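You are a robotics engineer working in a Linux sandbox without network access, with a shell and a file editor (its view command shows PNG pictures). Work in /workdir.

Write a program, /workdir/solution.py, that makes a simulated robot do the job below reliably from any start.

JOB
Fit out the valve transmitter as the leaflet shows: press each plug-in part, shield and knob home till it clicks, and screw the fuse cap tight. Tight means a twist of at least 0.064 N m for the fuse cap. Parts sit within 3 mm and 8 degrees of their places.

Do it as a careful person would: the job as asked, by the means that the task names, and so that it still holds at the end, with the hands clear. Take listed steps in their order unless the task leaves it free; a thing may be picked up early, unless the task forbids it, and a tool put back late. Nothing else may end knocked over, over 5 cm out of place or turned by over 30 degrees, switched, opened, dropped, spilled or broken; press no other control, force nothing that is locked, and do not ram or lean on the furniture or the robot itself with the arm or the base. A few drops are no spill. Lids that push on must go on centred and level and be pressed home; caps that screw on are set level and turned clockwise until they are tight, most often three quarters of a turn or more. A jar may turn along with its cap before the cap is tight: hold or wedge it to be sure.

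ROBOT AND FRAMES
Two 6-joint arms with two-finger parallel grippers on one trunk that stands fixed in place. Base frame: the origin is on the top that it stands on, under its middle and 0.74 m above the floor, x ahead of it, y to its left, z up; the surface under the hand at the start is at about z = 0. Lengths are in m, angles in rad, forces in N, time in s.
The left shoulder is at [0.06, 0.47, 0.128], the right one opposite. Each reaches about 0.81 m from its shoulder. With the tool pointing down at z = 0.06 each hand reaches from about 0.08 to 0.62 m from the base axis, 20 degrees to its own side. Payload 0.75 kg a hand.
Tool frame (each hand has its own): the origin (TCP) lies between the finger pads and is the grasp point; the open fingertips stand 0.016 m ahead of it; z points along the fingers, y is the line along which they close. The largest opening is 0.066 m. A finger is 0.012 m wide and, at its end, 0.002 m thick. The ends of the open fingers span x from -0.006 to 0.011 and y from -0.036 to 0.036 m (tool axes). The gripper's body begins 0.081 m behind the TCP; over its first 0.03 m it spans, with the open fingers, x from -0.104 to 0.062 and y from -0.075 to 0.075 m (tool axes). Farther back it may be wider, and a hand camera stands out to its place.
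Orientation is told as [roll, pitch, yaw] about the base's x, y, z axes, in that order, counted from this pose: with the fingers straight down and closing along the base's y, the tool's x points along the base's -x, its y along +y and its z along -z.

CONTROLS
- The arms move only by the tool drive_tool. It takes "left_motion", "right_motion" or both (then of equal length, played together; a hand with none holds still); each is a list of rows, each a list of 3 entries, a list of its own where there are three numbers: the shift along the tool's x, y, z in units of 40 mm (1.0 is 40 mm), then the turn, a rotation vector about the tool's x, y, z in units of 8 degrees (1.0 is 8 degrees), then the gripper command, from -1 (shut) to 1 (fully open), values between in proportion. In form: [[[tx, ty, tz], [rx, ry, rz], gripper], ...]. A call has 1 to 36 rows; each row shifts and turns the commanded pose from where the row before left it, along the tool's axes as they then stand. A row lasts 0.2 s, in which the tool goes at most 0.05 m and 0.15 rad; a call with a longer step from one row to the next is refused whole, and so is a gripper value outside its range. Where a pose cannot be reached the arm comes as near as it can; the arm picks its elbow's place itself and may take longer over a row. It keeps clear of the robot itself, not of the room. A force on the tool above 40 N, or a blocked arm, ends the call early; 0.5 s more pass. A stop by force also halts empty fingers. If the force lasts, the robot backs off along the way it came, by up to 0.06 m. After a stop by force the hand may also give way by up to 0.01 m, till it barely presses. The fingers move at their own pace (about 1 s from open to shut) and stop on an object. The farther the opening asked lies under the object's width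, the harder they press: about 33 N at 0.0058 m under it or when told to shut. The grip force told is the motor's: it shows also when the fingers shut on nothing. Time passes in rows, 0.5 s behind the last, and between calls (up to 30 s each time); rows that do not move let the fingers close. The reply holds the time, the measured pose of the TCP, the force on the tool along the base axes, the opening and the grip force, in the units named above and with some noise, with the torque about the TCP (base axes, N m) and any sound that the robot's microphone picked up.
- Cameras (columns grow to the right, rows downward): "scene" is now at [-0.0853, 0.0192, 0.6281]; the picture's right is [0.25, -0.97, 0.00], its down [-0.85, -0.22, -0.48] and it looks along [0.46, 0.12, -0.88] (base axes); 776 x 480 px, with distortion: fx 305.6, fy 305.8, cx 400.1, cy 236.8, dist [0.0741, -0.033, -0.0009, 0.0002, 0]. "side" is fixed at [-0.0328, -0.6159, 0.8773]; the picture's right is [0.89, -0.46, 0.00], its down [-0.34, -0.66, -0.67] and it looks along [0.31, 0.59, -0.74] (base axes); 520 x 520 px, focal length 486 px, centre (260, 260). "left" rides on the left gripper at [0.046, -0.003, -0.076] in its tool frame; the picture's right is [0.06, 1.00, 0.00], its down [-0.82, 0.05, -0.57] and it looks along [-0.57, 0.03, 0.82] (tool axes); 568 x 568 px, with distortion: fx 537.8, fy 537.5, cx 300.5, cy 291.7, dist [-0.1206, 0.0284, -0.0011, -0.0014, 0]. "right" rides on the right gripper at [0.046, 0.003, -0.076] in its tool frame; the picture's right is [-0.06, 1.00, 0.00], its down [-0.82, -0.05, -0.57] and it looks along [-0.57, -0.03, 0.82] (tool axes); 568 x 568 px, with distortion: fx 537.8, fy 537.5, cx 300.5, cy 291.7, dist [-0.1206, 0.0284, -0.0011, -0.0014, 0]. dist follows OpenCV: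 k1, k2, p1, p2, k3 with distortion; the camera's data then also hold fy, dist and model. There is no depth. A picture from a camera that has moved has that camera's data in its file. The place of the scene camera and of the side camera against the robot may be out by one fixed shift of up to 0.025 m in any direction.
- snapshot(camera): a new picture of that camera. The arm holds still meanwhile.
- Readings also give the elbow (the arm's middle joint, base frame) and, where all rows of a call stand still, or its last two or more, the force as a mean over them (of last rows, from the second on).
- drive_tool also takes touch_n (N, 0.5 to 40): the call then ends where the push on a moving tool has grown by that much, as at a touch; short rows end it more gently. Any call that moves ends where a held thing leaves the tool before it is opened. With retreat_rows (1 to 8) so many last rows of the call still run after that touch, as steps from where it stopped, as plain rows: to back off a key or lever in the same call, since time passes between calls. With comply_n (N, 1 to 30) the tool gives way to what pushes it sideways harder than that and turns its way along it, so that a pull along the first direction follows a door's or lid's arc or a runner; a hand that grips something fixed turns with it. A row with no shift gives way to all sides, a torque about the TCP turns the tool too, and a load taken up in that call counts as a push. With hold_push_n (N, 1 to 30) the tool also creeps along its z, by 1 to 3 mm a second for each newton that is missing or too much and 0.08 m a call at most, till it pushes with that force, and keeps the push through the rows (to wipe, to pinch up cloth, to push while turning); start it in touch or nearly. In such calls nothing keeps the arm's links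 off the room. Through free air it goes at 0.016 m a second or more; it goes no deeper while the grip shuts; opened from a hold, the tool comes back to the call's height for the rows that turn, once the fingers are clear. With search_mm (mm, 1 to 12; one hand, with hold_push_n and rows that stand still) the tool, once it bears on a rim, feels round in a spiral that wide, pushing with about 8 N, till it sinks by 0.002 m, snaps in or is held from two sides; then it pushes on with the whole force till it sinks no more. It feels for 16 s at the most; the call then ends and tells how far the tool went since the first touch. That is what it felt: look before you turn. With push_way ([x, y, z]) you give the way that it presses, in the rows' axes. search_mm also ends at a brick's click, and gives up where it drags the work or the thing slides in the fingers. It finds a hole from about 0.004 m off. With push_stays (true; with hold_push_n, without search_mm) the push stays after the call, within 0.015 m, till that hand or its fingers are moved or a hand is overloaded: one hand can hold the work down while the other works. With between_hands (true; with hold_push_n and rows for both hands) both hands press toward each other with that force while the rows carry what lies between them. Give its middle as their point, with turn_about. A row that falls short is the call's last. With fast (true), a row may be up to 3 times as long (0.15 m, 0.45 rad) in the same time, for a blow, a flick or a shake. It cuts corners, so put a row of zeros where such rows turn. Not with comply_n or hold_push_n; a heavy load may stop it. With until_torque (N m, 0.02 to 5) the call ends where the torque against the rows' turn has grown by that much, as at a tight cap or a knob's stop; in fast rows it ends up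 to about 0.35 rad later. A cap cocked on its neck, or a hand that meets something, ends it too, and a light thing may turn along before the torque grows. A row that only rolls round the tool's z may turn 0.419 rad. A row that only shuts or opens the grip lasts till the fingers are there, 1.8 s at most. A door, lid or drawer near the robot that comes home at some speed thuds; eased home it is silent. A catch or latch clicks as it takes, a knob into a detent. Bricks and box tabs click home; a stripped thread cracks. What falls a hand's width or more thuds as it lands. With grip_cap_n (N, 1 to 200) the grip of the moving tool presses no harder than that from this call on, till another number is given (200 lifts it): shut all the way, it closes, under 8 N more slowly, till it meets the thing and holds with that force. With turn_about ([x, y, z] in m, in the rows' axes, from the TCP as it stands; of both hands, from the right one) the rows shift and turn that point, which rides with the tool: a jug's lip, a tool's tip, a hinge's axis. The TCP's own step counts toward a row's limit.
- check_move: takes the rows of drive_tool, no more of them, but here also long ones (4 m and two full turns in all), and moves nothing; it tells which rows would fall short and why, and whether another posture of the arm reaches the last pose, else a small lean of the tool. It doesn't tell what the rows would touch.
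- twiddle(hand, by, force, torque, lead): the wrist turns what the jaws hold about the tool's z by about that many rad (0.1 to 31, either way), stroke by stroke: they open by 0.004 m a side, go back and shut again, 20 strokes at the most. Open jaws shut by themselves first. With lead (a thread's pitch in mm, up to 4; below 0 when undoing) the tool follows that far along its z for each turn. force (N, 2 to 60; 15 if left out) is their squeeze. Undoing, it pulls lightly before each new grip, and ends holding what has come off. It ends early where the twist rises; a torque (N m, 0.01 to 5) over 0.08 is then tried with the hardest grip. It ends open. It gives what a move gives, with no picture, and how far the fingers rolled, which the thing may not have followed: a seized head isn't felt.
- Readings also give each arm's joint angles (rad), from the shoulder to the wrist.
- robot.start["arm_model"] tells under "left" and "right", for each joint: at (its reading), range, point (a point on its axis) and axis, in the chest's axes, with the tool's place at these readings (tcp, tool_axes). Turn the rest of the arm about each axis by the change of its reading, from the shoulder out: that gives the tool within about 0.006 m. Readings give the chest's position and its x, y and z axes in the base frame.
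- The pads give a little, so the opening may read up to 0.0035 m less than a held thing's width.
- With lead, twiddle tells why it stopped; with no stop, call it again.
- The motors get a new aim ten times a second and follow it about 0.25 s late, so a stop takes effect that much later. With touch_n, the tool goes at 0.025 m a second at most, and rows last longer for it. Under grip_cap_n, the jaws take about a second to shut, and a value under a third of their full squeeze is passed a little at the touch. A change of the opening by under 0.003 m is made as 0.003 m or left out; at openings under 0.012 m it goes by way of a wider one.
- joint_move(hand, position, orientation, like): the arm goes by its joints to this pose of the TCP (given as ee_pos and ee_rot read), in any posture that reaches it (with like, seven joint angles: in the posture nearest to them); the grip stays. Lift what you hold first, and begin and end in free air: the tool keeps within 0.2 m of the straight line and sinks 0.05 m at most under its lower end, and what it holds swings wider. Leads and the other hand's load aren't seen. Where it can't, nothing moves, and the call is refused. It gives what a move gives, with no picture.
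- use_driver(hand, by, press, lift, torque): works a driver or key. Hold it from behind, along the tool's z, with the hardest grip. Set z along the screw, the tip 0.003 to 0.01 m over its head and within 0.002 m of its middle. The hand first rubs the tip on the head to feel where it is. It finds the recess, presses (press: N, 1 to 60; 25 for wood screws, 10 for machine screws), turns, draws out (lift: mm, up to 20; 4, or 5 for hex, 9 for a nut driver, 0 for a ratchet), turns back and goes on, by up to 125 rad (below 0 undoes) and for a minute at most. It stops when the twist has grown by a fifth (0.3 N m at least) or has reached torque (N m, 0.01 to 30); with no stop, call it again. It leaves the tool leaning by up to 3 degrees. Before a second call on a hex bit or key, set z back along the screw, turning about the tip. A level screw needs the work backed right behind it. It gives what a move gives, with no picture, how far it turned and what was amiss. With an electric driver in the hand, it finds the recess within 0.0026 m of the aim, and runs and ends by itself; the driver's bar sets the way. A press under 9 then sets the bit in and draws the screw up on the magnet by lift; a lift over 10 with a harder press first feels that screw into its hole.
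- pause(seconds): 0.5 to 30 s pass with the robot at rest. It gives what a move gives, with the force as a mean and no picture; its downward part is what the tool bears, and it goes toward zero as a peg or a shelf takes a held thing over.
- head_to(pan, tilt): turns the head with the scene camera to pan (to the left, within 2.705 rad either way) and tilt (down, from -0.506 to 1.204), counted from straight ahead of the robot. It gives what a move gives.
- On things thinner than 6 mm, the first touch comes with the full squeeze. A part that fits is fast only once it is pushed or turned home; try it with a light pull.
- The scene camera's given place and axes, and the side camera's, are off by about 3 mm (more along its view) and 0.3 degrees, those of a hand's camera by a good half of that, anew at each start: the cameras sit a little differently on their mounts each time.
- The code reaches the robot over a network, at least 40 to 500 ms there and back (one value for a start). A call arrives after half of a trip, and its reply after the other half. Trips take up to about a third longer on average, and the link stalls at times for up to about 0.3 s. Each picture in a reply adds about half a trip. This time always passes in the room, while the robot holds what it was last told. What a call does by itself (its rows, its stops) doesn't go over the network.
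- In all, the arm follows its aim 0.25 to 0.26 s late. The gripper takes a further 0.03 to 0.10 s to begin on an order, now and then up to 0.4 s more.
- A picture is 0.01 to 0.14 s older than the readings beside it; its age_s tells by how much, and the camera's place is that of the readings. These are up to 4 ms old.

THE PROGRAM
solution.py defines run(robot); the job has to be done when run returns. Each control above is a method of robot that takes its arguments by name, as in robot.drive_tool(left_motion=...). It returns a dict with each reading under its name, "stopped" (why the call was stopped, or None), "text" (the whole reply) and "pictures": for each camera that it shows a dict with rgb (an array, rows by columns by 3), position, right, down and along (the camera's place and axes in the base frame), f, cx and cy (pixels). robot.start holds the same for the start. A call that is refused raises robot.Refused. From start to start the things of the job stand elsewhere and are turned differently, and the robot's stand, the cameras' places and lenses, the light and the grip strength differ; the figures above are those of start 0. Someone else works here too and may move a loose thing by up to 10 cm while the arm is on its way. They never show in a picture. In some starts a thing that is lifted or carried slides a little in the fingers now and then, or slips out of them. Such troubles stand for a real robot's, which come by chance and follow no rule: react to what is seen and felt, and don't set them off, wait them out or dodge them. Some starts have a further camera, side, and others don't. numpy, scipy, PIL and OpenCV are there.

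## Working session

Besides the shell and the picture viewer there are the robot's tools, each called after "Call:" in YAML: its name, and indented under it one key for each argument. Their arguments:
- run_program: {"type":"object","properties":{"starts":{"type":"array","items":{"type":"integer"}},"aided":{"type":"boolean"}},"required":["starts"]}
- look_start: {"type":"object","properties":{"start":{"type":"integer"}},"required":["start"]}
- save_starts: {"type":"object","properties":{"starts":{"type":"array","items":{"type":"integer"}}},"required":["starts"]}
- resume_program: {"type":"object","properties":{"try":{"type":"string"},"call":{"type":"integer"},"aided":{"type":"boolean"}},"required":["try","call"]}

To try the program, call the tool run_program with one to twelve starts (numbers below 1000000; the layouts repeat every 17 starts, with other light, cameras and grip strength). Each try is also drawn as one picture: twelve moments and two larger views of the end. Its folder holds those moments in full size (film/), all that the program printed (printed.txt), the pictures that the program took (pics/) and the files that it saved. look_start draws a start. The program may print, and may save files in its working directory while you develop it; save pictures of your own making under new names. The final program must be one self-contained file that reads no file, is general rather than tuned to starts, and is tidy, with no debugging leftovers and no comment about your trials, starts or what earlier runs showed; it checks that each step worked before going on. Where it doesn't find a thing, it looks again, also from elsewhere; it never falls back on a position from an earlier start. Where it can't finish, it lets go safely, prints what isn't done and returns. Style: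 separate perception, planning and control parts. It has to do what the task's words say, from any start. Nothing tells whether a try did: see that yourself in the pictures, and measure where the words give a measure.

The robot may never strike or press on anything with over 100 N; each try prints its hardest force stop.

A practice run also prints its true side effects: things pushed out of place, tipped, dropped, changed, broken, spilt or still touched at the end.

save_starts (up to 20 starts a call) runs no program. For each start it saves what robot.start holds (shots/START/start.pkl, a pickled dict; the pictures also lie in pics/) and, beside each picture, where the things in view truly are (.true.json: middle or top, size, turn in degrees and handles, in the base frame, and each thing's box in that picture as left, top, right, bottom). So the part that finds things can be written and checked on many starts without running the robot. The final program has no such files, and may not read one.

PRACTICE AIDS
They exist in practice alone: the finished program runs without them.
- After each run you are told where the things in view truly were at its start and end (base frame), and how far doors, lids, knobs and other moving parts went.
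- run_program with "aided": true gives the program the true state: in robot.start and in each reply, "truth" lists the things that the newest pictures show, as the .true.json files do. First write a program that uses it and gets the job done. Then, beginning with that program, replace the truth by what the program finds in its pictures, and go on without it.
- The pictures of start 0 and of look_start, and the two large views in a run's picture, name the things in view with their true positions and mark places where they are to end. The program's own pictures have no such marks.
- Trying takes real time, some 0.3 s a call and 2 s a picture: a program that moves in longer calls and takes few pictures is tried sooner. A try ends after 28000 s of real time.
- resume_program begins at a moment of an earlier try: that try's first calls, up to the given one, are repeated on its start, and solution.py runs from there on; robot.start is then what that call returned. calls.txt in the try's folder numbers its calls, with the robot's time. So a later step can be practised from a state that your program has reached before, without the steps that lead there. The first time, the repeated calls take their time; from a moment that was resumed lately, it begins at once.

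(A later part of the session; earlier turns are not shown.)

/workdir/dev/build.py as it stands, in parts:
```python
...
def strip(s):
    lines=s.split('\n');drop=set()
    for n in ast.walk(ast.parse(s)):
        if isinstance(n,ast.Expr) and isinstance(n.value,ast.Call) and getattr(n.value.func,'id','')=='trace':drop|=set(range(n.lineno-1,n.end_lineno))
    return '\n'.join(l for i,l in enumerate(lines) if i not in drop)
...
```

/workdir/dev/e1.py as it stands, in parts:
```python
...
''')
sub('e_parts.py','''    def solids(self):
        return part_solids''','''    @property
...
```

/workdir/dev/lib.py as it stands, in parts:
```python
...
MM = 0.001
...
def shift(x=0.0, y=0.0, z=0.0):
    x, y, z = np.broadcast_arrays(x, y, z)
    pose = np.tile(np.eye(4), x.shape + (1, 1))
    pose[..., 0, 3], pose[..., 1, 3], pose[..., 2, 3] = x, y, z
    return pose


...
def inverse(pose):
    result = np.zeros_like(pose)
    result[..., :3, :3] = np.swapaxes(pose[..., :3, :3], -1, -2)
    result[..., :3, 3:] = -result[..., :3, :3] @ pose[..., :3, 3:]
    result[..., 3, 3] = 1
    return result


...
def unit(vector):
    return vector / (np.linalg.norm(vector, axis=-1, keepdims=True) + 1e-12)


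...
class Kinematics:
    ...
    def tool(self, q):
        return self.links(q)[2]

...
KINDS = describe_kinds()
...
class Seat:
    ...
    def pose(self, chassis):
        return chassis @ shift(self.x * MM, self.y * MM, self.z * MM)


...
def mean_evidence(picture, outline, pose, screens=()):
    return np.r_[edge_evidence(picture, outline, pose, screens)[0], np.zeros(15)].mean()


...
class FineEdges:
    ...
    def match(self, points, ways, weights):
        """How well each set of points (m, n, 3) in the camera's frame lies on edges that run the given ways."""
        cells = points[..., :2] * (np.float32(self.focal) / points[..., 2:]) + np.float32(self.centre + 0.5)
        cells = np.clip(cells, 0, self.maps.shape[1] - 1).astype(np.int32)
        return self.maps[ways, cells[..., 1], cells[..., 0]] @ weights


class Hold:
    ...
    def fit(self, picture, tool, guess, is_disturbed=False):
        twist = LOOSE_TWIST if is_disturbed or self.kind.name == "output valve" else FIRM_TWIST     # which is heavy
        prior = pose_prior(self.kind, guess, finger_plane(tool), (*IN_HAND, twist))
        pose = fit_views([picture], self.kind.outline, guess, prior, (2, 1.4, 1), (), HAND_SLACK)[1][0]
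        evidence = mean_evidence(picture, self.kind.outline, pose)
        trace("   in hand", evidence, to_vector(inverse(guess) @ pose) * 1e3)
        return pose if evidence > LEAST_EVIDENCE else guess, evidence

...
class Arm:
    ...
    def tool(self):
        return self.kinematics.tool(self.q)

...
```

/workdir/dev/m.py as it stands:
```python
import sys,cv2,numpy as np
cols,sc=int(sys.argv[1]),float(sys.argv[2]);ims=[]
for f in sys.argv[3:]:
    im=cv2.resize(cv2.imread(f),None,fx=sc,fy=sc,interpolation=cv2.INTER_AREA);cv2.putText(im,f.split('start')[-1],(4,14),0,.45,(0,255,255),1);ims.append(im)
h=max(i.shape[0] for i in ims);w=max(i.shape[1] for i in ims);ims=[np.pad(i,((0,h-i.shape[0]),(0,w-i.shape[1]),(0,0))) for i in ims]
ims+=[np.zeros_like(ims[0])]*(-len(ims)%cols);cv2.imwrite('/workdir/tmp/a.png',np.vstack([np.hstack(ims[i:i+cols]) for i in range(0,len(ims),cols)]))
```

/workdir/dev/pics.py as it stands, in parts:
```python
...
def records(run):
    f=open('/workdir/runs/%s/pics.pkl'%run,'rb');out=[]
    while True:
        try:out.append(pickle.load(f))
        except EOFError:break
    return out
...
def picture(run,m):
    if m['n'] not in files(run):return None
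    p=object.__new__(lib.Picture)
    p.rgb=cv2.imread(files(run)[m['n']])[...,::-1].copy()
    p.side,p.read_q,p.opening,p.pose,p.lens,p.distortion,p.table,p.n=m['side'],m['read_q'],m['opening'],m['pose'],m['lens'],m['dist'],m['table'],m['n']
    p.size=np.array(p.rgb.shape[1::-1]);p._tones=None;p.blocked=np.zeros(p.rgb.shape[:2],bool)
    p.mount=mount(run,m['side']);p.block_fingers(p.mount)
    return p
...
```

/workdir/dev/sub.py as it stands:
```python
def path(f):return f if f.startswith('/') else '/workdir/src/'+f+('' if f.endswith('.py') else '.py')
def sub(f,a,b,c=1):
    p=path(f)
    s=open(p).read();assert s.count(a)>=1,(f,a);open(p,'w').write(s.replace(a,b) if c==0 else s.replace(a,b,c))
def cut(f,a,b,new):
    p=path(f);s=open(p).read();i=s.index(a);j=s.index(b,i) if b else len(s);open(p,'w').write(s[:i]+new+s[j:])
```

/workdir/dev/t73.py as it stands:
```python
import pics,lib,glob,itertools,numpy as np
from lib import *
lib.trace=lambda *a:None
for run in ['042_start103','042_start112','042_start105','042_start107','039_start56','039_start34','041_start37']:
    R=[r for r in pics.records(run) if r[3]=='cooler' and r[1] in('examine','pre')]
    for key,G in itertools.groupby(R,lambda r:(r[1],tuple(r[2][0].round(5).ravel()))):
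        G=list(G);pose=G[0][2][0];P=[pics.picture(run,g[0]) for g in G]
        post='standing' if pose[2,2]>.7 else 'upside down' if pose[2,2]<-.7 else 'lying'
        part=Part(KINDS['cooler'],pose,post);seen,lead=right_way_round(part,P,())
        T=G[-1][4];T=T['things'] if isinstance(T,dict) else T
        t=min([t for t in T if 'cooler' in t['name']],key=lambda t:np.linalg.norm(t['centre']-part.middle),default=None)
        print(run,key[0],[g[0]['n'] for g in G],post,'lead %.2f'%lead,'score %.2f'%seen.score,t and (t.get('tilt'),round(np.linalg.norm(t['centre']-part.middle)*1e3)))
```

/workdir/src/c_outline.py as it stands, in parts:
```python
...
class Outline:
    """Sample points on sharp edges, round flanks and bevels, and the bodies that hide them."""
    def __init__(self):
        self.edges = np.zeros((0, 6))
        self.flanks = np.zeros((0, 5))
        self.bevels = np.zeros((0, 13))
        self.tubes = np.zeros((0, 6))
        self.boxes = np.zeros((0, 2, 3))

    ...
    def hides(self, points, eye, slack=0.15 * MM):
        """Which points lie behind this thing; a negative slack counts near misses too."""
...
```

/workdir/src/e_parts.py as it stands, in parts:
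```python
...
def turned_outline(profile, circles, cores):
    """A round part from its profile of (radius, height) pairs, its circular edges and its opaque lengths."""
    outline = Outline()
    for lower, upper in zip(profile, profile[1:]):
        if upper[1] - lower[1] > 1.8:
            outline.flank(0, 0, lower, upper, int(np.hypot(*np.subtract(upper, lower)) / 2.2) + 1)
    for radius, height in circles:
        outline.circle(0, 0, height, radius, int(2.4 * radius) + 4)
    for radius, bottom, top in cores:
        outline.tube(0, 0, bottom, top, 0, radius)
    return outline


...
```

View /workdir/tmp/a.png

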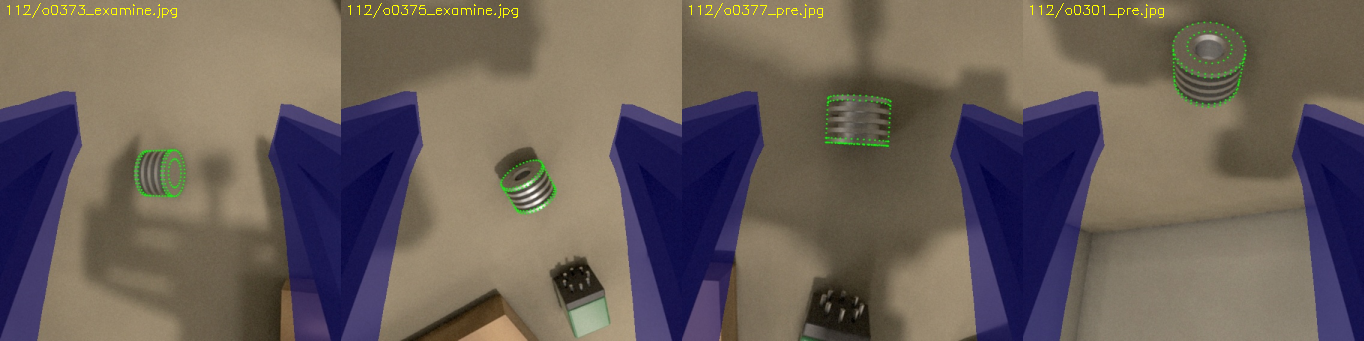

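```bash
cd /workdir && cat src/c_outline.py; cat dev/t66.py
```

```text
# ======================================================================
# Outlines: the edges that a thing shows to a camera (built in mm)
# ======================================================================

def shares(count):
    return (np.arange(count) + 1) / (count + 1)


class Outline:
    """Sample points on sharp edges, round flanks and bevels, and the bodies that hide them."""

    def __init__(self):
        self.edges = np.zeros((0, 6))
        self.flanks = np.zeros((0, 5))
        self.bevels = np.zeros((0, 13))
        self.tubes = np.zeros((0, 6))
        self.boxes = np.zeros((0, 2, 3))

    def circle(self, x, y, z, radius, count=24):
        angle = (np.arange(count) + 0.5) * 2 * np.pi / count
        c, s, zero = np.cos(angle), np.sin(angle), np.zeros(count)
        self.edges = np.r_[self.edges, np.c_[np.c_[x + radius * c, y + radius * s, z + zero] * MM, -s, c, zero]]

    def line(self, start, end, count):
        run = np.subtract(end, start)
        points = (start + shares(count)[:, None] * run) * MM
        self.edges = np.r_[self.edges, np.c_[points, np.tile(unit(run), (count, 1))]]

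    def rectangle(self, x, y, z, half_x, half_y, spacing=4):
        for sign in (-1, 1):
            self.line((x - half_x, y + sign * half_y, z), (x + half_x, y + sign * half_y, z), int(2 * half_x / spacing))
            self.line((x + sign * half_x, y - half_y, z), (x + sign * half_x, y + half_y, z), int(2 * half_y / spacing))

    def flank(self, x, y, lower, upper, count):
        """The side of a cone between two (radius, height) pairs."""
        (r0, z0), (r1, z1) = lower, upper
        rows = [np.r_[np.array([x, y, z0 + t * (z1 - z0), r0 + t * (r1 - r0)]) * MM, (r1 - r0) / (z1 - z0)]
                for t in shares(count)]
        self.flanks = np.r_[self.flanks, rows]

    def tube(self, x, y, bottom, top, inner, outer):
        self.tubes = np.r_[self.tubes, [np.array([x, y, bottom, top, inner, outer]) * MM]]

    def box(self, low, high):
        self.boxes = np.r_[self.boxes, [np.array([low, high]) * MM]]

    def block(self, low, high, radius, spacing):
        """A box with rounded edges."""
        low, high, axes, rows = np.array(low, float), np.array(high, float), np.eye(3), []
        self.box(low + 0.3 * radius, high - 0.3 * radius)
        for k, a, b in itertools.product(range(3), (-1, 1), (-1, 1)):
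            first, second = a * axes[(k + 1) % 3], b * axes[(k + 2) % 3]
            for t in shares(int((high[k] - low[k]) / spacing)):
                point = (low + high) / 2 + (first + second) * ((high - low) / 2 - radius)
                point[k] = low[k] + t * (high[k] - low[k])
                rows.append(np.r_[point * MM, axes[k], first, second, radius * MM])
        self.bevels = np.r_[self.bevels, rows]

    def seen_from(self, eye):
        """Points and directions of the edges that are in sight from a place in the thing's frame."""
        points, directions = [self.edges[:, :3]], [self.edges[:, 3:]]
        x, y, z, radius, slope = self.flanks.T
        aside = np.hypot(eye[X] - x, eye[Y] - y) + 1e-9
        grazing = (radius + slope * (eye[Z] - z)) / aside
        shows = (np.abs(grazing) < 1) & (aside > 0.35 * np.abs(eye[Z] - z))     # seen end on, a flank shrinks to nothing
        for sign in (-1, 1):
            angle = np.arctan2(eye[Y] - y, eye[X] - x) + sign * np.arccos(np.clip(grazing, -1, 1))
            c, s = np.cos(angle), np.sin(angle)
            points.append(np.c_[x + radius * c, y + radius * s, z][shows])
            directions.append(np.c_[slope * c, slope * s, np.ones(len(c))][shows])
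        centre, along, first, second, radius = np.split(self.bevels, [3, 6, 9, 12], axis=1)
        normal = unit(np.cross(along, eye - centre))
        normal *= np.sign((normal * (first + second)).sum(1))[:, None]
        shows = ((normal * first).sum(1) > 0) & ((normal * second).sum(1) > 0)
        points = np.concatenate(points + [(centre + radius * normal)[shows]])
        directions = np.concatenate(directions + [along[shows]])
        shows = ~self.hides(points, eye)
        return points[shows], directions[shows]

    def hides(self, points, eye, slack=0.15 * MM):
        """Which points lie behind this thing; a negative slack counts near misses too."""
        ray = eye - points
        ray[np.abs(ray) < 1e-9] = 1e-9
        hidden = np.zeros(len(points), bool)
        if len(self.tubes):
            x, y, bottom, top, inner, outer = self.tubes.T
            px, py, pz = points[:, :1] - x, points[:, 1:2] - y, points[:, 2:]
            dx, dy, dz = ray[:, :1], ray[:, 1:2], ray[:, 2:]
            a, b = (bottom + slack - pz) / dz, (top - slack - pz) / dz
            enter, leave = np.maximum(np.minimum(a, b), 0), np.minimum(np.maximum(a, b), 1)
            nearest = np.clip(-(px * dx + py * dy) / (dx * dx + dy * dy), enter, leave)
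            least, at_entry, at_exit = (np.hypot(px + t * dx, py + t * dy) for t in (nearest, enter, leave))
            in_wall = (least < outer - slack) & (np.maximum(at_entry, at_exit) > inner + slack)
            hidden |= ((leave > enter) & in_wall).any(1)
        if len(self.boxes):
            a = (self.boxes[:, 0] + slack - points[:, None]) / ray[:, None]
            b = (self.boxes[:, 1] - slack - points[:, None]) / ray[:, None]
            hidden |= (np.maximum(np.minimum(a, b).max(2), 0) < np.minimum(np.maximum(a, b).min(2), 1)).any(1)
        return hidden
import sys,glob,re,pickle;sys.path.insert(0,'/workdir/dev')
import numpy as np,lib,pics
from lib import *
lib.trace=lambda *a:None
K=KINDS['shield'];L=[]
for d in sorted(glob.glob('/workdir/runs/03[5-9]*')+glob.glob('/workdir/runs/04[1-9]*')):
    run=d.split('/')[-1]
    try:R=pics.records(run);pics.state(run)
    except Exception:continue
    G=[]
    for m,tag,W,name,T in R:
        if name=='shield' and tag=='examine':
            if G and np.allclose(G[-1][0],W[0]):G[-1][1].append(m)
            else:G.append((W[0],[m]))
    for pose,ms in G:
        P=[pics.picture(run,m) for m in ms]
        if any(p is None for p in P):continue
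        post='lying' if abs(pose[2,2])<.5 else 'standing' if pose[2,2]>0 else 'upside down'
        part,lead=right_way_round(Part(K,pose,post),P,());L.append(lead)
        if lead<.25 or part.score<.9:print(run,ms[0]['n'],len(ms),post,round(lead,2),round(part.score,2))
print(len(L),np.percentile(L,[10,50]))
```

```bash
cd /workdir && cat > tmp/e.py <<'E'
import sys;sys.path.insert(0,'dev')
from sub import *
sub('c_outline.py','''    def __init__(self):
        self.edges''','''    def __init__(self, least_steepness=0.0):
        self.least_steepness = least_steepness      # the sine of the least angle to the x-y plane at which it shows
        self.edges''')
sub('c_outline.py','''        shows = ~self.hides(points, eye)
''','''        shows = ~self.hides(points, eye)
        if self.least_steepness:
            shows &= np.abs(unit(eye - points)[:, Z]) > self.least_steepness
''')
sub('e_parts.py','''    outline = Outline()
    outline.tubes, outline.boxes = body.tubes, body.boxes''','''    outline = Outline(0.25 * bool(rings))
    outline.tubes, outline.boxes = body.tubes, body.boxes''')
E
python tmp/e.py; export OMP_NUM_THREADS=1 OPENBLAS_NUM_THREADS=1 && python dev/build.py dev/job.py && cd dev && python t73.py 2>&1 | grep lying; python t66.py; cat ../tmp/sim.txt | cut -c1-250
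```

```text
042_start103 pre [307] lying lead -0.42 score 0.92 (90, 6)
042_start103 examine [376, 378] lying lead -0.21 score 0.53 (90, 6)
042_start103 pre [380] lying lead 0.00 score 0.43 (90, 7)
042_start103 examine [455, 457] lying lead 0.35 score 0.76 (90, 6)
042_start103 pre [460] lying lead -0.02 score 0.66 (90, 6)
042_start112 pre [301] lying lead -0.30 score 0.73 (90, 8)
042_start112 examine [373, 375] lying lead 0.50 score 0.81 (90, 8)
042_start112 pre [377] lying lead -0.03 score 0.58 (90, 8)
035_start21 466 2 lying -0.38 1.26
035_start22 450 2 lying 0.14 0.7
035_start27 462 2 lying 0.16 1.17
035_start27 466 2 lying 0.25 1.16
037_start26 379 2 lying -0.32 1.16
037_start26 546 2 upside down 0.66 0.7
037_start48 403 2 lying 0.2 1.17
039_start34 404 2 lying 0.22 1.18
039_start34 408 2 lying 0.22 1.27
039_start41 438 2 lying 0.22 1.18
041_start18 421 2 lying 0.0 1.07
041_start18 648 2 upside down 0.49 0.7
041_start19 522 2 standing 0.7 0.69
041_start37 390 2 lying 0.24 1.11
041_start37 394 2 lying 0.45 0.9
041_start37 546 2 standing 0.73 0.89
041_start50 643 2 standing 0.7 0.69
041_start82 422 2 lying 0.22 1.24
042_start103 606 2 lying 0.25 1.26
042_start103 615 2 lying 0.01 0.93
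042_start103 675 2 lying 0.0 0.85
042_start103 723 2 lying -0.0 0.83
042_start103 762 2 lying -0.0 0.86
042_start103 793 2 lying -0.0 1.09
042_start103 797 2 lying 0.0 1.06
042_start103 801 3 lying -0.01 1.09
042_start107 391 2 lying -0.02 0.46
042_start107 395 2 lying -0.02 0.47
94 [0.00056162 0.37203291]
```

```bash
cd /workdir && python dev/m.py 4 0.55 runs/042_start103/o06{15,17,75,77}_examine.jpg runs/042_start103/o07{93,95}_examine.jpg runs/042_start107/o039{1,3}_examine.jpg; grep -n "way round shield\|examine shield" runs/042_start103/out.txt | sed 's/  */ /g' | tr '\n' ';'; sed -n '/def close_view/,/^def view_before/p' src/n_views.py; cat tmp/sim.txt | cut -c1-250
```

```text
62: way round shield 0.093 1.227 1.223;63: way round shield 0.14 1.191 1.192;64: way round shield -0.045 0.967 0.968;637: way round shield -0.246 1.273 1.265;638: examine shield 1.265 2;644: way round shield 0.39 1.237 1.238;645: examine shield 1.237 2;651: way round shield -0.032 0.928 0.937;652: examine shield 0.937 2;658: way round shield 0.284 1.036 1.037;720: way round shield 0.055 0.873 0.819;721: examine shield 0.873 2;727: way round shield 0.519 1.092 1.087;770: way round shield 0.055 0.84 0.841;771: examine shield 0.84 2;778: way round shield 0.239 0.805 0.801;817: way round shield -0.306 0.861 0.857;818: examine shield 0.857 2;824: way round shield 0.001 0.825 0.823;833: way round shield -0.002 0.861 0.865;849: way round shield 0.005 1.082 1.085;850: examine shield 1.082 2;855: way round shield 0.128 1.062 1.06;856: examine shield 1.062 2;862: way round shield -0.154 1.051 1.062;868: way round shield 0.067 1.078 1.092;869: examine shield 1.078 3;892: way round shield 0.395 1.273 1.274;893: examine shield 1.273 2;899: way round shield 0.134 1.109 1.111;def close_view(spaces, mounts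, point, direction, screens, postures):
    """The side and posture for a close look at a point, as nearly as may be from a direction; None if there is none."""
    cameras = camera_ring(point, (0.13, 0.18), (10, 25, 40, 55), 16)
    facing = unit(cameras[:, :3, 3] - point) @ direction
    cameras = cameras[facing > 0.3]
    eyes = np.unique(cameras[:, :3, 3].round(6), axis=0)
    hidden = np.array([eye for eye in eyes if screened(point[None], eye, screens, 0.004)[0]]).reshape(-1, 3)
    cameras = cameras[np.linalg.norm(cameras[:, None, :3, 3] - hidden, axis=2).min(1, initial=1) > 0.001]
    options = []
    for space in spaces:
        for camera, q in zip(*reachable_views(space, mounts[space.side], cameras)):
            ray = camera[:3, 3] - point
            merit = unit(ray) @ direction - 2 * np.linalg.norm(ray) - 0.03 * joint_distance(q, postures[space.side])
            options.append((merit, space.side, q))
    return max(options, key=lambda option: option[0])[1:] if options else None


def view_before_grasp(space, mount, tool, rise, point, least_opening):[ WARN:0@0.024] global loadsave.cpp:275 findDecoder imread_('runs/042_start103/o0617_examine.jpg'): can't open/read file: check file path/integrity
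Traceback (most recent call last):
  File "/workdir/dev/m.py", line 4, in <module>
    im=cv2.resize(cv2.imread(f),None,fx=sc,fy=sc,interpolation=cv2.INTER_AREA);cv2.putText(im,f.split('start')[-1],(4,14),0,.45,(0,255,255),1);ims.append(im)
cv2.error: OpenCV(4.12.0) /io/opencv/modules/imgproc/src/resize.cpp:4208: error: (-215:Assertion failed) !ssize.empty() in function 'resize'
```

View /workdir/tmp/a.png

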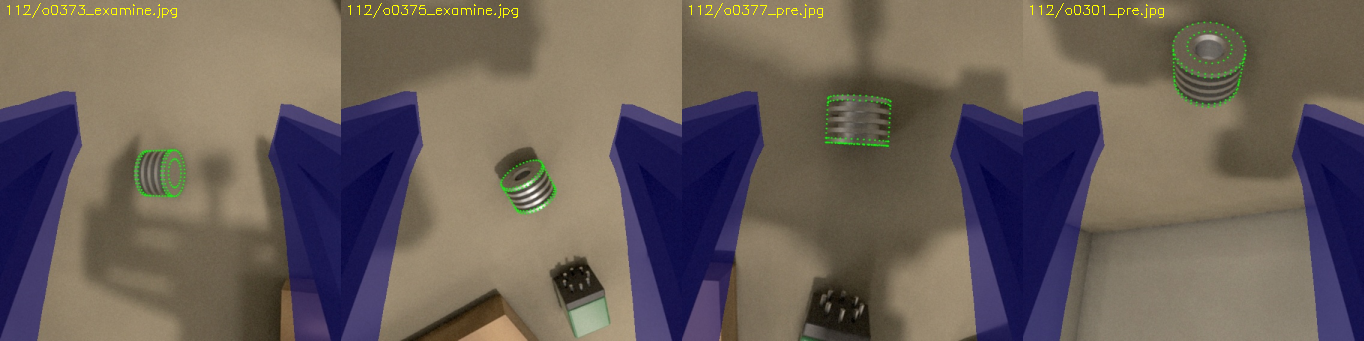

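```bash
cd /workdir && F=$(ls runs/042_start103/o06[1-7]*_examine.jpg runs/042_start103/o079*_examine.jpg runs/042_start107/o039[1-4]_examine.jpg); python dev/m.py 6 0.4 $F; sed -n 1,45p src/n_views.py
```

```text
# ======================================================================
# Planning: where to look from
# ======================================================================

def camera_ring(target, distances, tilts, bearings=12, rolls=12):
    """Camera poses that look at a target from above and from all round."""
    grid = np.meshgrid(distances, np.array(tilts) * DEG, np.arange(bearings) * 2 * np.pi / bearings,
                       np.arange(rolls) * 2 * np.pi / rolls)
    distance, tilt, bearing, roll = (column.ravel() for column in grid)
    cameras = shift(*target) @ spin(Z, bearing) @ spin(Y, tilt) @ shift(z=distance) @ spin(X, np.pi) @ spin(Z, roll)
    return cameras[(tilt > 0) | (bearing == 0)]


def reachable_views(space, mount, cameras):
    """Those cameras that the arm can safely take up, and its postures for them."""
    q = space.kinematics.joints(cameras @ inverse(mount))
    usable = space.joint_room(q) > 0.04
    usable[usable] = space.clearance(q[usable], FULL_OPENING) > 0.015
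    return cameras[usable], q[usable]


def nearest_first(start, postures):
    """The postures in an order that makes for a short tour."""
    left, tour = list(postures), []
    while left:
        start = left.pop(int(np.argmin([joint_distance(start, q) for q in left])))
        tour.append(start)
    return tour


def calibration_views(space, mount, chassis, count, taken):
    """Views of the chassis in postures that differ as much as may be."""
    rings = [camera_ring((chassis @ (0, y, 0, 1))[:3], (0.2, 0.26), (15, 35, 50)) for y in (-0.04, 0.04)]
    postures = reachable_views(space, mount, np.concatenate(rings))[1]
    chosen = list(taken)
    for _ in range(min(count, len(postures))):
        unlike = np.linalg.norm((postures[:, None] - chosen) * (2, 1, 1, 1, 1, 0.7), axis=2).min(1)
        chosen.append(postures[unlike.argmax()])
    return chosen[len(taken):]


def in_sight(picture, cameras, points, screens):
    """For each camera pose, which points it would show well; the picture lends its lens and finger mask."""
```

View /workdir/tmp/a.png

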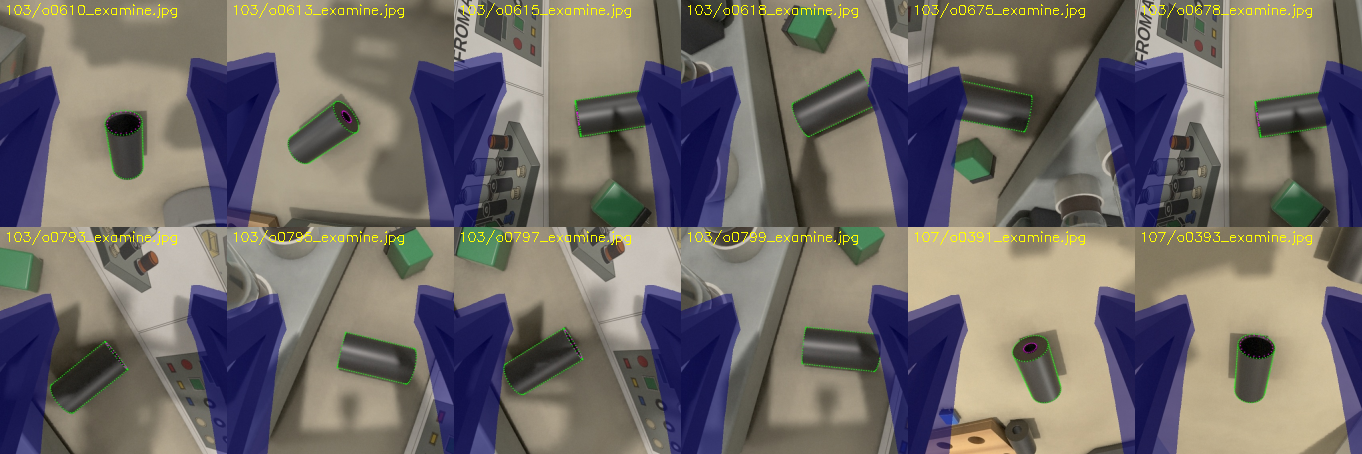

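```bash
cd /workdir && python - <<'E'
import glob,re,collections,numpy as np
L=collections.defaultdict(list)
for f in glob.glob('runs/03[7-9]_*/out.txt')+glob.glob('runs/04*/out.txt'):
    ls=open(f).read().split('\n')
    for a,b in zip(ls,ls[1:]):
        m=re.match(r'\s+way round (.*?) (-?\d\S*) ',a)
        if m and b.strip().startswith('examine') and float(b.split()[-2])>.45:L[m.group(1).split()[-1] if 'crystal' in a else m.group(1)].append(abs(float(m.group(2))))
for k,v in L.items():print(k,len(v),np.sort(v)[:14].round(2))
E
cat tmp/sim.txt | cut -c1-250
```

```text
shield 86 [0.   0.02 0.03 0.06 0.06 0.07 0.1  0.1  0.13 0.2  0.2  0.25 0.26 0.28]
crystal 30 [0.04 0.08 0.1  0.1  0.14 0.16 0.2  0.22 0.27 0.28 0.28 0.29 0.3  0.3 ]
small valve 14 [0.29 0.34 0.36 0.39 0.39 0.48 0.5  0.51 0.51 0.51 0.53 0.54 0.58 0.73]
relay 19 [0.03 0.04 0.04 0.04 0.05 0.06 0.06 0.08 0.08 0.09 0.1  0.1  0.12 0.17]
coil 7 [0.02 0.02 0.28 0.37 0.41 0.54 0.62]
output valve 2 [0.34 0.36]
cooler 4 [0.02 0.08 0.08 0.17]
```

```bash
cd /workdir && cat dev/crop.py; python - <<'E'
import cv2,numpy as np
ims=[cv2.resize(cv2.imread('runs/042_start109/'+f)[110:330,190:410],None,fx=1.55,fy=1.55) for f in ('o0773_pre.jpg','o0783_ref.jpg','o0785_held.jpg','o0787_held.jpg')]
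cv2.imwrite('tmp/a.png',np.hstack(ims))
E
```

```text
from truth import *
import pics,sys
# crop.py NAME x y [half]  best pictures of a point
name=sys.argv[1];pt=np.array([float(sys.argv[2])*1e-3,float(sys.argv[3])*1e-3,0.01]);h=int(sys.argv[4]) if len(sys.argv)>4 else 120
(b,P),s=any_bench(name);ims=[]
for p in best_pictures(P,pt,b.screens(),3):
    u=p.project(pt);im=cv2.getRectSubPix(pics.bright(p),(2*h,2*h),tuple(map(float,u)));ims.append(cv2.resize(im,(400,400)))
cv2.imwrite('/workdir/tmp/crop_%s.png'%name,np.hstack(ims+[np.zeros((400,400,3),'u1')]*(3-len(ims)))[...,::-1]);print(name,b.chassis[:3,3])
```

View /workdir/tmp/a.png

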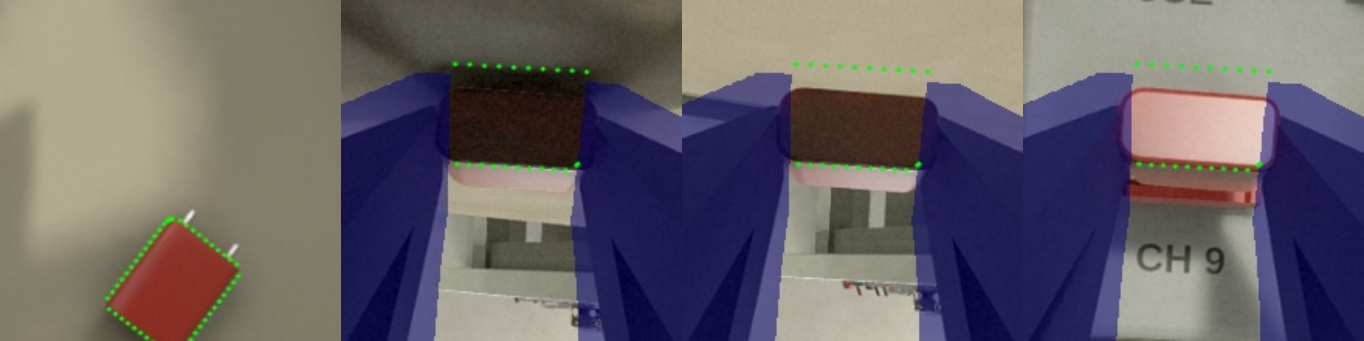

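```bash
cd /workdir/dev && head -c 1500 t60.py; echo ----; cat errs.py; cat ../tmp/sim.txt | cut -c1-250
```

```text
import sys,re,glob,numpy as np,collections
rows=[]
for f in sorted(glob.glob('/workdir/runs/03[4-9]*/out.txt')+glob.glob('/workdir/runs/04[1-9]*/out.txt')):
    cur=None
    for l in open(f):
        if l.startswith('MOVE'):
            m=re.match(r'MOVE #(\d+) t=\S+ (.*?) (lying|standing|racked|upside down|on edge) .*tau (-?\d+) \[(.*?)\] -> (\w+)',l)
            cur=dict(run=f.split('/')[-2],n=int(m[1]),kind=m[2],tau=int(m[4]),g=np.array(m[5].split(),float),to=m[6],tw=[],done=False,slid=False);last=None
        if cur is None or cur['done']:continue
        m=re.match(r'\s+in hand (\S+) \[(.*?)\]',l)
        if m:last=np.array(m[2].split(),float)
        m=re.match(r'\s+slide (\S+) \[(.*?)\]',l)
        if m and (float(m[1]) or np.abs(np.array(m[2].split(),float)).max()>0):cur['slid']=True
        m=re.match(r'\s+TRUE (ref|held) #(\d+) \[(.*?)\] \((\w+), (.*?)\) (.*)',l)
        if m and m[4]!='None':cur['tw'].append(np.hypot(last[3],last[4])*np.sign(last[4] if abs(last[4])>abs(last[3]) else last[3]));cur['err']=float(m[4])-float(m[6])
        if re.match(r'\s+(chassis|let go)',l) and 'err' in cur:cur['done']=True;rows.append(cur)
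print(len(rows))
by=collections.defaultdict(list)
for r in rows:by[r['kind'].split()[-1] if 'crystal' in r['kind'] else r['kind']].append(r)
for k,R in by.items():
    R=[r for r in R if not r['slid'] and abs(r['err'])<20];e=np.array([abs(r['err']) for r in R]);t=np.array([abs(sum(r['tw']))/17.45 for r in R])
    print(k,len(R),'err>1.5',(e>1.5).s----
import sys,re,glob,numpy as np
for r in sys.argv[1:]:
  for f in sorted(glob.glob('/workdir/runs/%s*/out.txt'%r)):
    L=[];kind='';sl=''
    for l in open(f):
        if l.startswith('MOVE'):kind=' '.join(l.split('[')[0].split()[3:])
        if l.strip().startswith('slide'):sl=l.split('down')[0].strip()
        m=re.match(r'\s+TRUE (\w+) #(\d+) \[(.*?)\] \((\w+), (.*?)\) (.*)',l)
        if m:L.append((m[1],int(m[2]),np.array(m[3].split(),float),float(m[4]) if m[4]!='None' else np.nan,float(m[6]),kind,sl))
    if not L:continue
    med=np.median([x[2] for x in L],0);print(f.split('/')[-2],len(L),med)
    for t,n,e,tt,te,k,sl in L:
        big=t=='held' and re.search(r'slide (-?[\d.]+) \[(.*?)\]',sl);big=big and (abs(float(big[1]))>2 or np.abs(np.array(big[2].split(),float)).max()>1.2)
        if abs(tt-te)>3 or np.linalg.norm(e-med)>4 or big:print('   ',t,n,k,(e-med).round(1),tt,te,sl if t=='held' else '')
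0 27 211s coi:l-95>lyin(21) smaval:r120>lyin(22) smaval:r-85(17) shi:r70(19) shi:r115>lyin(22) shi:r80(16) redcry:r75>lyin(31) redcry:l35(19) yelcry:r100>lyin(41) yelcry:r40>rack(31) blucry:r120>lyin(43) blucry:r-60>rack(30)
```

```bash
cd /workdir/dev && pkill -f t25.py; export OMP_NUM_THREADS=1 OPENBLAS_NUM_THREADS=1; cat > t74.py <<'E'
import sys,glob,re,pickle;sys.path.insert(0,'/workdir/dev')
import numpy as np,lib,pics
from lib import *
lib.trace=lambda *a:None
np.set_printoptions(precision=1,suppress=True,linewidth=200)
NAMES={'coil':'tank coil','cooler':'anode cooler','fuse':'cartridge fuse','relay':'antenna relay','shield':'valve shield'}
def terr(kind,pose,T):
    if not T:return None
    T=T['things'] if isinstance(T,dict) else T
    c=(pose@(0,0,(kind.height-kind.pins)/2*MM,1))[:3];n=NAMES.get(kind.name,kind.name)
    L=[t for t in T if n in t['name'] and np.linalg.norm(t['centre']-c)<0.04]
    return (np.array(min(L,key=lambda t:np.linalg.norm(t['centre']-c))['centre'])-c)*1e3 if L else None
N=0;EV={}
for d in sys.argv[1:]:
    run=d.split('/')[-1]
    R=[r for r in pics.records(run) if r[1]=='held']
    E=[terr(KINDS[r[3]],r[2][0],r[4]) for r in R];med=np.median([e for e in E if e is not None],0)
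    for (m,tag,W,name,T),e in zip(R,E):
        p=pics.picture(run,m)
        if p is None:continue
        K=KINDS[name];tool=p.pose@inverse(p.mount);e0=mean_evidence(p,K.outline,W[0]);N+=1;EV.setdefault(name,[]).append(e0)
        if e0>0.5:continue
        h=object.__new__(Hold);h.kind=K
        across=unit(np.cross(tool[:3,Y],(W[0]@(0,0,K.height*MM/2,1))[:3]-p.pose[:3,3]))
        fits=[h.fit(p,tool,shift(*s*MM*across)@W[0]) for s in (-3,-1.5,1.5,3)];pose,e1=max(fits,key=lambda f:f[1])
        mv=np.linalg.norm((pose-W[0])[:3,3])*1e3
        if e1-e0>0.08 and mv>0.8:print(run,m['n'],name,'%.2f -> %.2f'%(e0,e1),'moved %.1f'%mv,None if e is None else (e-med,terr(K,pose,T)-med),flush=True)
print(N,{k:np.percentile(v,[2,10,50]).round(2).tolist() for k,v in EV.items()})
E
(python t74.py ../runs/041_start* > ../tmp/a1.txt 2>&1 &); python t74.py ../runs/042_start*; sleep 5; cat ../tmp/a1.txt
```

```text
042_start103 535 small valve 0.14 -> 0.30 moved 1.2 (array([1.2, 0.6, 0.3]), array([ 0.3,  0.3, -0.4]))
042_start103 545 small valve 0.14 -> 0.33 moved 1.3 (array([1.8, 0.4, 0.1]), array([ 1. , -0.1, -0.8]))
042_start105 902 red crystal 0.32 -> 0.46 moved 2.8 (array([ 0.5, -0.3, -0.6]), array([ 3.1,  0.6, -0.2]))
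042_start105 904 red crystal 0.26 -> 0.45 moved 2.7 (array([ 0. , -0.4, -1. ]), array([-0.4, -3.1, -0.5]))
042_start105 1027 blue crystal 0.38 -> 0.47 moved 4.9 (array([0.1, 0.2, 0.7]), array([ 0.4, -4.3,  2.4]))
042_start107 947 blue crystal 0.49 -> 0.57 moved 2.8 (array([-2.4,  0. ,  3.7]), array([-0.5, -0.2,  1.5]))
042_start109 785 red crystal 0.26 -> 0.50 moved 3.0 (array([ 0.5, -0.2,  2.8]), array([ 0.9, -0. , -0.1]))
042_start109 787 red crystal 0.23 -> 0.48 moved 3.1 (array([-3.4, -0.5, -0.3]), array([-0.4, -0.6,  0.4]))
042_start109 800 red crystal 0.23 -> 0.48 moved 3.4 (array([-3.4, -0.2, -0.9]), array([-0.1, -0.3, -0.7]))
042_start109 812 red crystal 0.16 -> 0.35 moved 2.5 (array([-4. , -0.3, -0.2]), array([-1.6, -0.2,  0.5]))
042_start109 823 red crystal 0.02 -> 0.36 moved 2.4 (array([-5.3, -0.4,  0. ]), array([-3. , -0.3,  0.5]))
042_start111 291 small valve 0.21 -> 0.31 moved 0.9 (array([-0. ,  1.7,  0.6]), array([ 0.1,  1.7, -0.2]))
429 {'coil': [0.4, 0.45, 0.5], 'output valve': [0.35, 0.5, 0.56], 'cooler': [0.48, 0.52, 0.61], 'small valve': [0.14, 0.28, 0.39], 'shield': [0.39, 0.47, 0.63], 'relay': [0.47, 0.55, 0.63], 'fuse': [0.37, 0.46, 0.52], 'fuse cap': [0.43, 0.45, 0.47], 'red crystal': [0.14, 0.26, 0.49], 'yellow crystal': [0.39, 0.42, 0.48], 'blue crystal': [0.37, 0.42, 0.48], 'knob': [0.4, 0.45, 0.52]}
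041_start37 245 cooler 0.34 -> 0.55 moved 1.4 (array([ 1.2, -1.9, -0.5]), array([ 0.5, -0.7, -0.3]))
041_start49 804 red crystal 0.28 -> 0.38 moved 3.5 (array([-1. ,  0.4,  0.2]), array([-0.9, -3.1,  0.7]))
402 {'coil': [0.39, 0.45, 0.52], 'output valve': [0.31, 0.5, 0.58], 'cooler': [0.39, 0.51, 0.59], 'small valve': [0.29, 0.35, 0.44], 'shield': [0.34, 0.45, 0.64], 'relay': [0.54, 0.58, 0.68], 'fuse': [0.38, 0.44, 0.57], 'fuse cap': [0.41, 0.41, 0.5], 'red crystal': [0.28, 0.31, 0.51], 'yellow crystal': [0.43, 0.46, 0.51], 'blue crystal': [0.41, 0.43, 0.5], 'knob': [0.41, 0.45, 0.51]}
```

```bash
cd /workdir && awk '/^STEP 11/,/^STEP 12/' runs/042_start106/out.txt | grep -v "settle\|travel\|track" | sed 's/  */ /g' | cut -c1-130 | head -70
```

```text
STEP 11 relay #565 clicks 0
MOVE #565 t=1291.9 relay lying [138.6 210.6 14.1] left tau -110 [-7. 0. 10.2] -> lying [448.8 381.1 14. ] cost 26.402 44.0 44.0 cp
 before grasp 0.672 0.825 [-0.4 0.3 0.3 -4.6 3.7 -1. ]
 TRUE pre #568 [-1.3 0.2 -0.4] (90, -97.0) 90.258
 way round relay 0.178 0.826 0.471
 shut 27.0 28.0 [ 0. 0.4 -0.3] [-0.5 0.3 -0. ]
 in hand 0.56 [-0.4 -0.1 -1. 0.7 -0.4 1.2]
 in hand 0.56 [-0.7 -0.1 -0.8 0.7 -0.5 1.2]
 TRUE ref #576 [-0.8 -0.6 -1.1] (90, -156.0) 90.231
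 slide 0.0 [0. 0.] 0.572 0.572 0.572 down [0.3 0.9]
 in hand 0.641 [-0.3 -0. -0.4 0.6 -0.1 1.1]
 TRUE held #578 [-1.3 -1.2 -1. ] (90, -176.0) 90.22
 slide 0.0 [0. 0.] 0.517 0.517 0.517 down [0.3 0.9]
 in hand 0.6 [ 0.2 -0. 0.1 0.3 0.2 0.2]
 TRUE held #580 [-1.7 1.7 -1.3] (90, -108.0) 90.027
 let go
MOVE #587 t=1348.2 relay lying [449.4 399. 14. ] left tau 35 [ 6. 0. 39.8] -> fitted [286.5 111.8 57. ] cost 15.55 44.0 44.0 cpu 3
 before grasp 0.689 0.531 [ 0.3 -0.3 -0.1 2.7 3. -0.3]
 TRUE pre #591 [-1.1 1.6 -0.3] (90, 90.0) 89.827
 way round relay 0.003 0.496 0.49
 shut 26.7 28.0 [-0.3 -0. -0.4] [-0.2 -0. -0.2]
 in hand 0.491 [ 0.6 0. -0.8 0. -0.1 0.3]
 in hand 0.491 [ 0.7 0. -0.8 0.1 -0.2 0.3]
 TRUE ref #599 [-2. 2.4 -1. ] (90, 126.0) 89.837
 slide 0.0 [0. 0.] 0.421 0.421 0.421 down [0.8 0.6]
 in hand 0.633 [ 0. 0. -0.5 0.1 -0.1 -0.2]
 TRUE held #601 [-1. 2.7 -0.8] (90, 12.0) 89.911
 slide -1.5 [-1.5 4. ] 0.314 0.204 0.318 down [-0.6 0.8]
 in hand 0.594 [-0. -0. -0.5 -0.1 -1.1 -0.1]
 TRUE held #603 [-2.8 0.3 5.5] (0, -180.0) 1.349
 ADAPT [ 3.4 0. -4.8 0. -21.4 0. ]
 slide 0.0 [0. 0.] 0.41 0.41 0.411 down [-0.6 0.8]
 in hand 0.613 [-0. 0. -0.2 0. -0. 0.3]
 TRUE held #605 [-2.4 0.6 6. ] (2, 180.0) 0.264
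 chassis [-0.3 0.2] 0.692 126
 hover [-0.5 -0.1 9.7 -0.4 1.3 1.2]
 sink 0 [ 0.3 0.7 3.1 1. -1.3 0.7] [-0.2 -1.4 -1.1]
 sink 0 [ 0.5 -0.9 0.7 -2.4 -0.1 3.2] [ 0.5 1.3 -1.5]
 sink 0 [-0.6 -0.2 0.6 1.1 4. 2.2] [-0.4 -0.5 7.7]
 sink 3 [-1.2 -0.1 0.3 1.4 7.1 -2.6] [-1.2 -0.7 9.7]
 sink 6 [-1.7 -0.2 -0.2 2.3 9.3 -5. ] [-0.1 0.3 12.3]
 sink 9 [-1.8 -0.2 -0.3 2.3 9.3 -5. ] [-1.3 -1.5 16.4]
 sink 12 [-2.1 -0.2 -0.8 3.9 5.3 -5.2] [ 1.5 -2.4 14.7]
 sink 15 [-2.6 -0.1 -1.2 5.6 5.3 -6.3] [ 3.3 -5.2 16.6]
 sink 18 [-3. -0.1 -1.2 7.3 7.3 -6.3] [ 3.3 -6.7 19. ]
 sink 21 [-3.3 -0.1 -1.4 7.3 7.3 -6.3] [ 4.8 -6.6 21.6]
 sink 24 [-4.2 -0.1 -2.5 9.8 5.4 -7.9] [ 5.8 -8.1 21.9]
 sink 24 [-4.5 -0.1 -2.9 9.9 5.5 -9.8] [ 5.9 -5. 21.1]
 OUTCOME silent [286.5 111.8 57. ]
 let go
 press left [[-100. 0.1 0. ]
 [ 0.1 100. 0. ]
 [ 0. 0. -100. ]]
 press 0 [ 0.4 -1.1 6.2 -7. -4.3 -2.9] [-0.6 0.4 10.2]
 press 6 [ 0.4 -1.1 6.1 -7. -3.3 -2.9] [ 0.9 -3.6 14.1]
 press 12 [ 0.4 -0.9 6.1 -7. -6.3 -1.8] [ 1.7 -2.7 17. ]
 press 18 [ 0.4 -0.8 6. -7. -6.3 -1.8] [ 4.1 -6. 24.6]
 press 24 [ 0.5 -0.7 6.1 -11. -6.3 -0.8] [ 4.8 -6.4 33.6]
 STOPPED stopped in row 3 (left hand): the force on the tool passed its limit at 40 N (the readings are from after the stop); the 
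MOVE #636 t=1432.2 relay racked [286.5 111.8 75.5] left tau -10 [ 1. 0. 47.2] -> racked [262.6 258.8 13.5] cost 27.545 44.0 44.0 c
 before grasp 0.579 0.092 [ 0.8 -0.2 -0.4 19.3 -115.7 31.9]
 TRUE pre #639 [6.5 0.7 1.5] (34, 180.0) 6.718
 examine relay 0.051 3
search [0.3 0.1 0.1] 4 {'relay': 1} [('fuse cap', 'standing', 0.84), ('knob', 'standing', 1.18), ('knob', 'standing', 1.08), ('red
 askew relay [0.81, 0.81, 0.81, 0.81, 0.81]
 way round relay 0.057 0.808 0.695
 examine relay 0.775 4
MOVE #673 t=1567.3 relay racked [293.6 111.8 77.1] left tau -40 [-3. 0. 43.5] -> racked [262.6 258.8 13.5] cost 28.665 44.0 44.0 c
 before grasp 0.651 0.578 [ 0.9 -0.1 0.1 3.7 -33.4 -1.3]
 TRUE pre #675 [ 0.1 0.4 -1.1] (34, 180.0) 34.123
```

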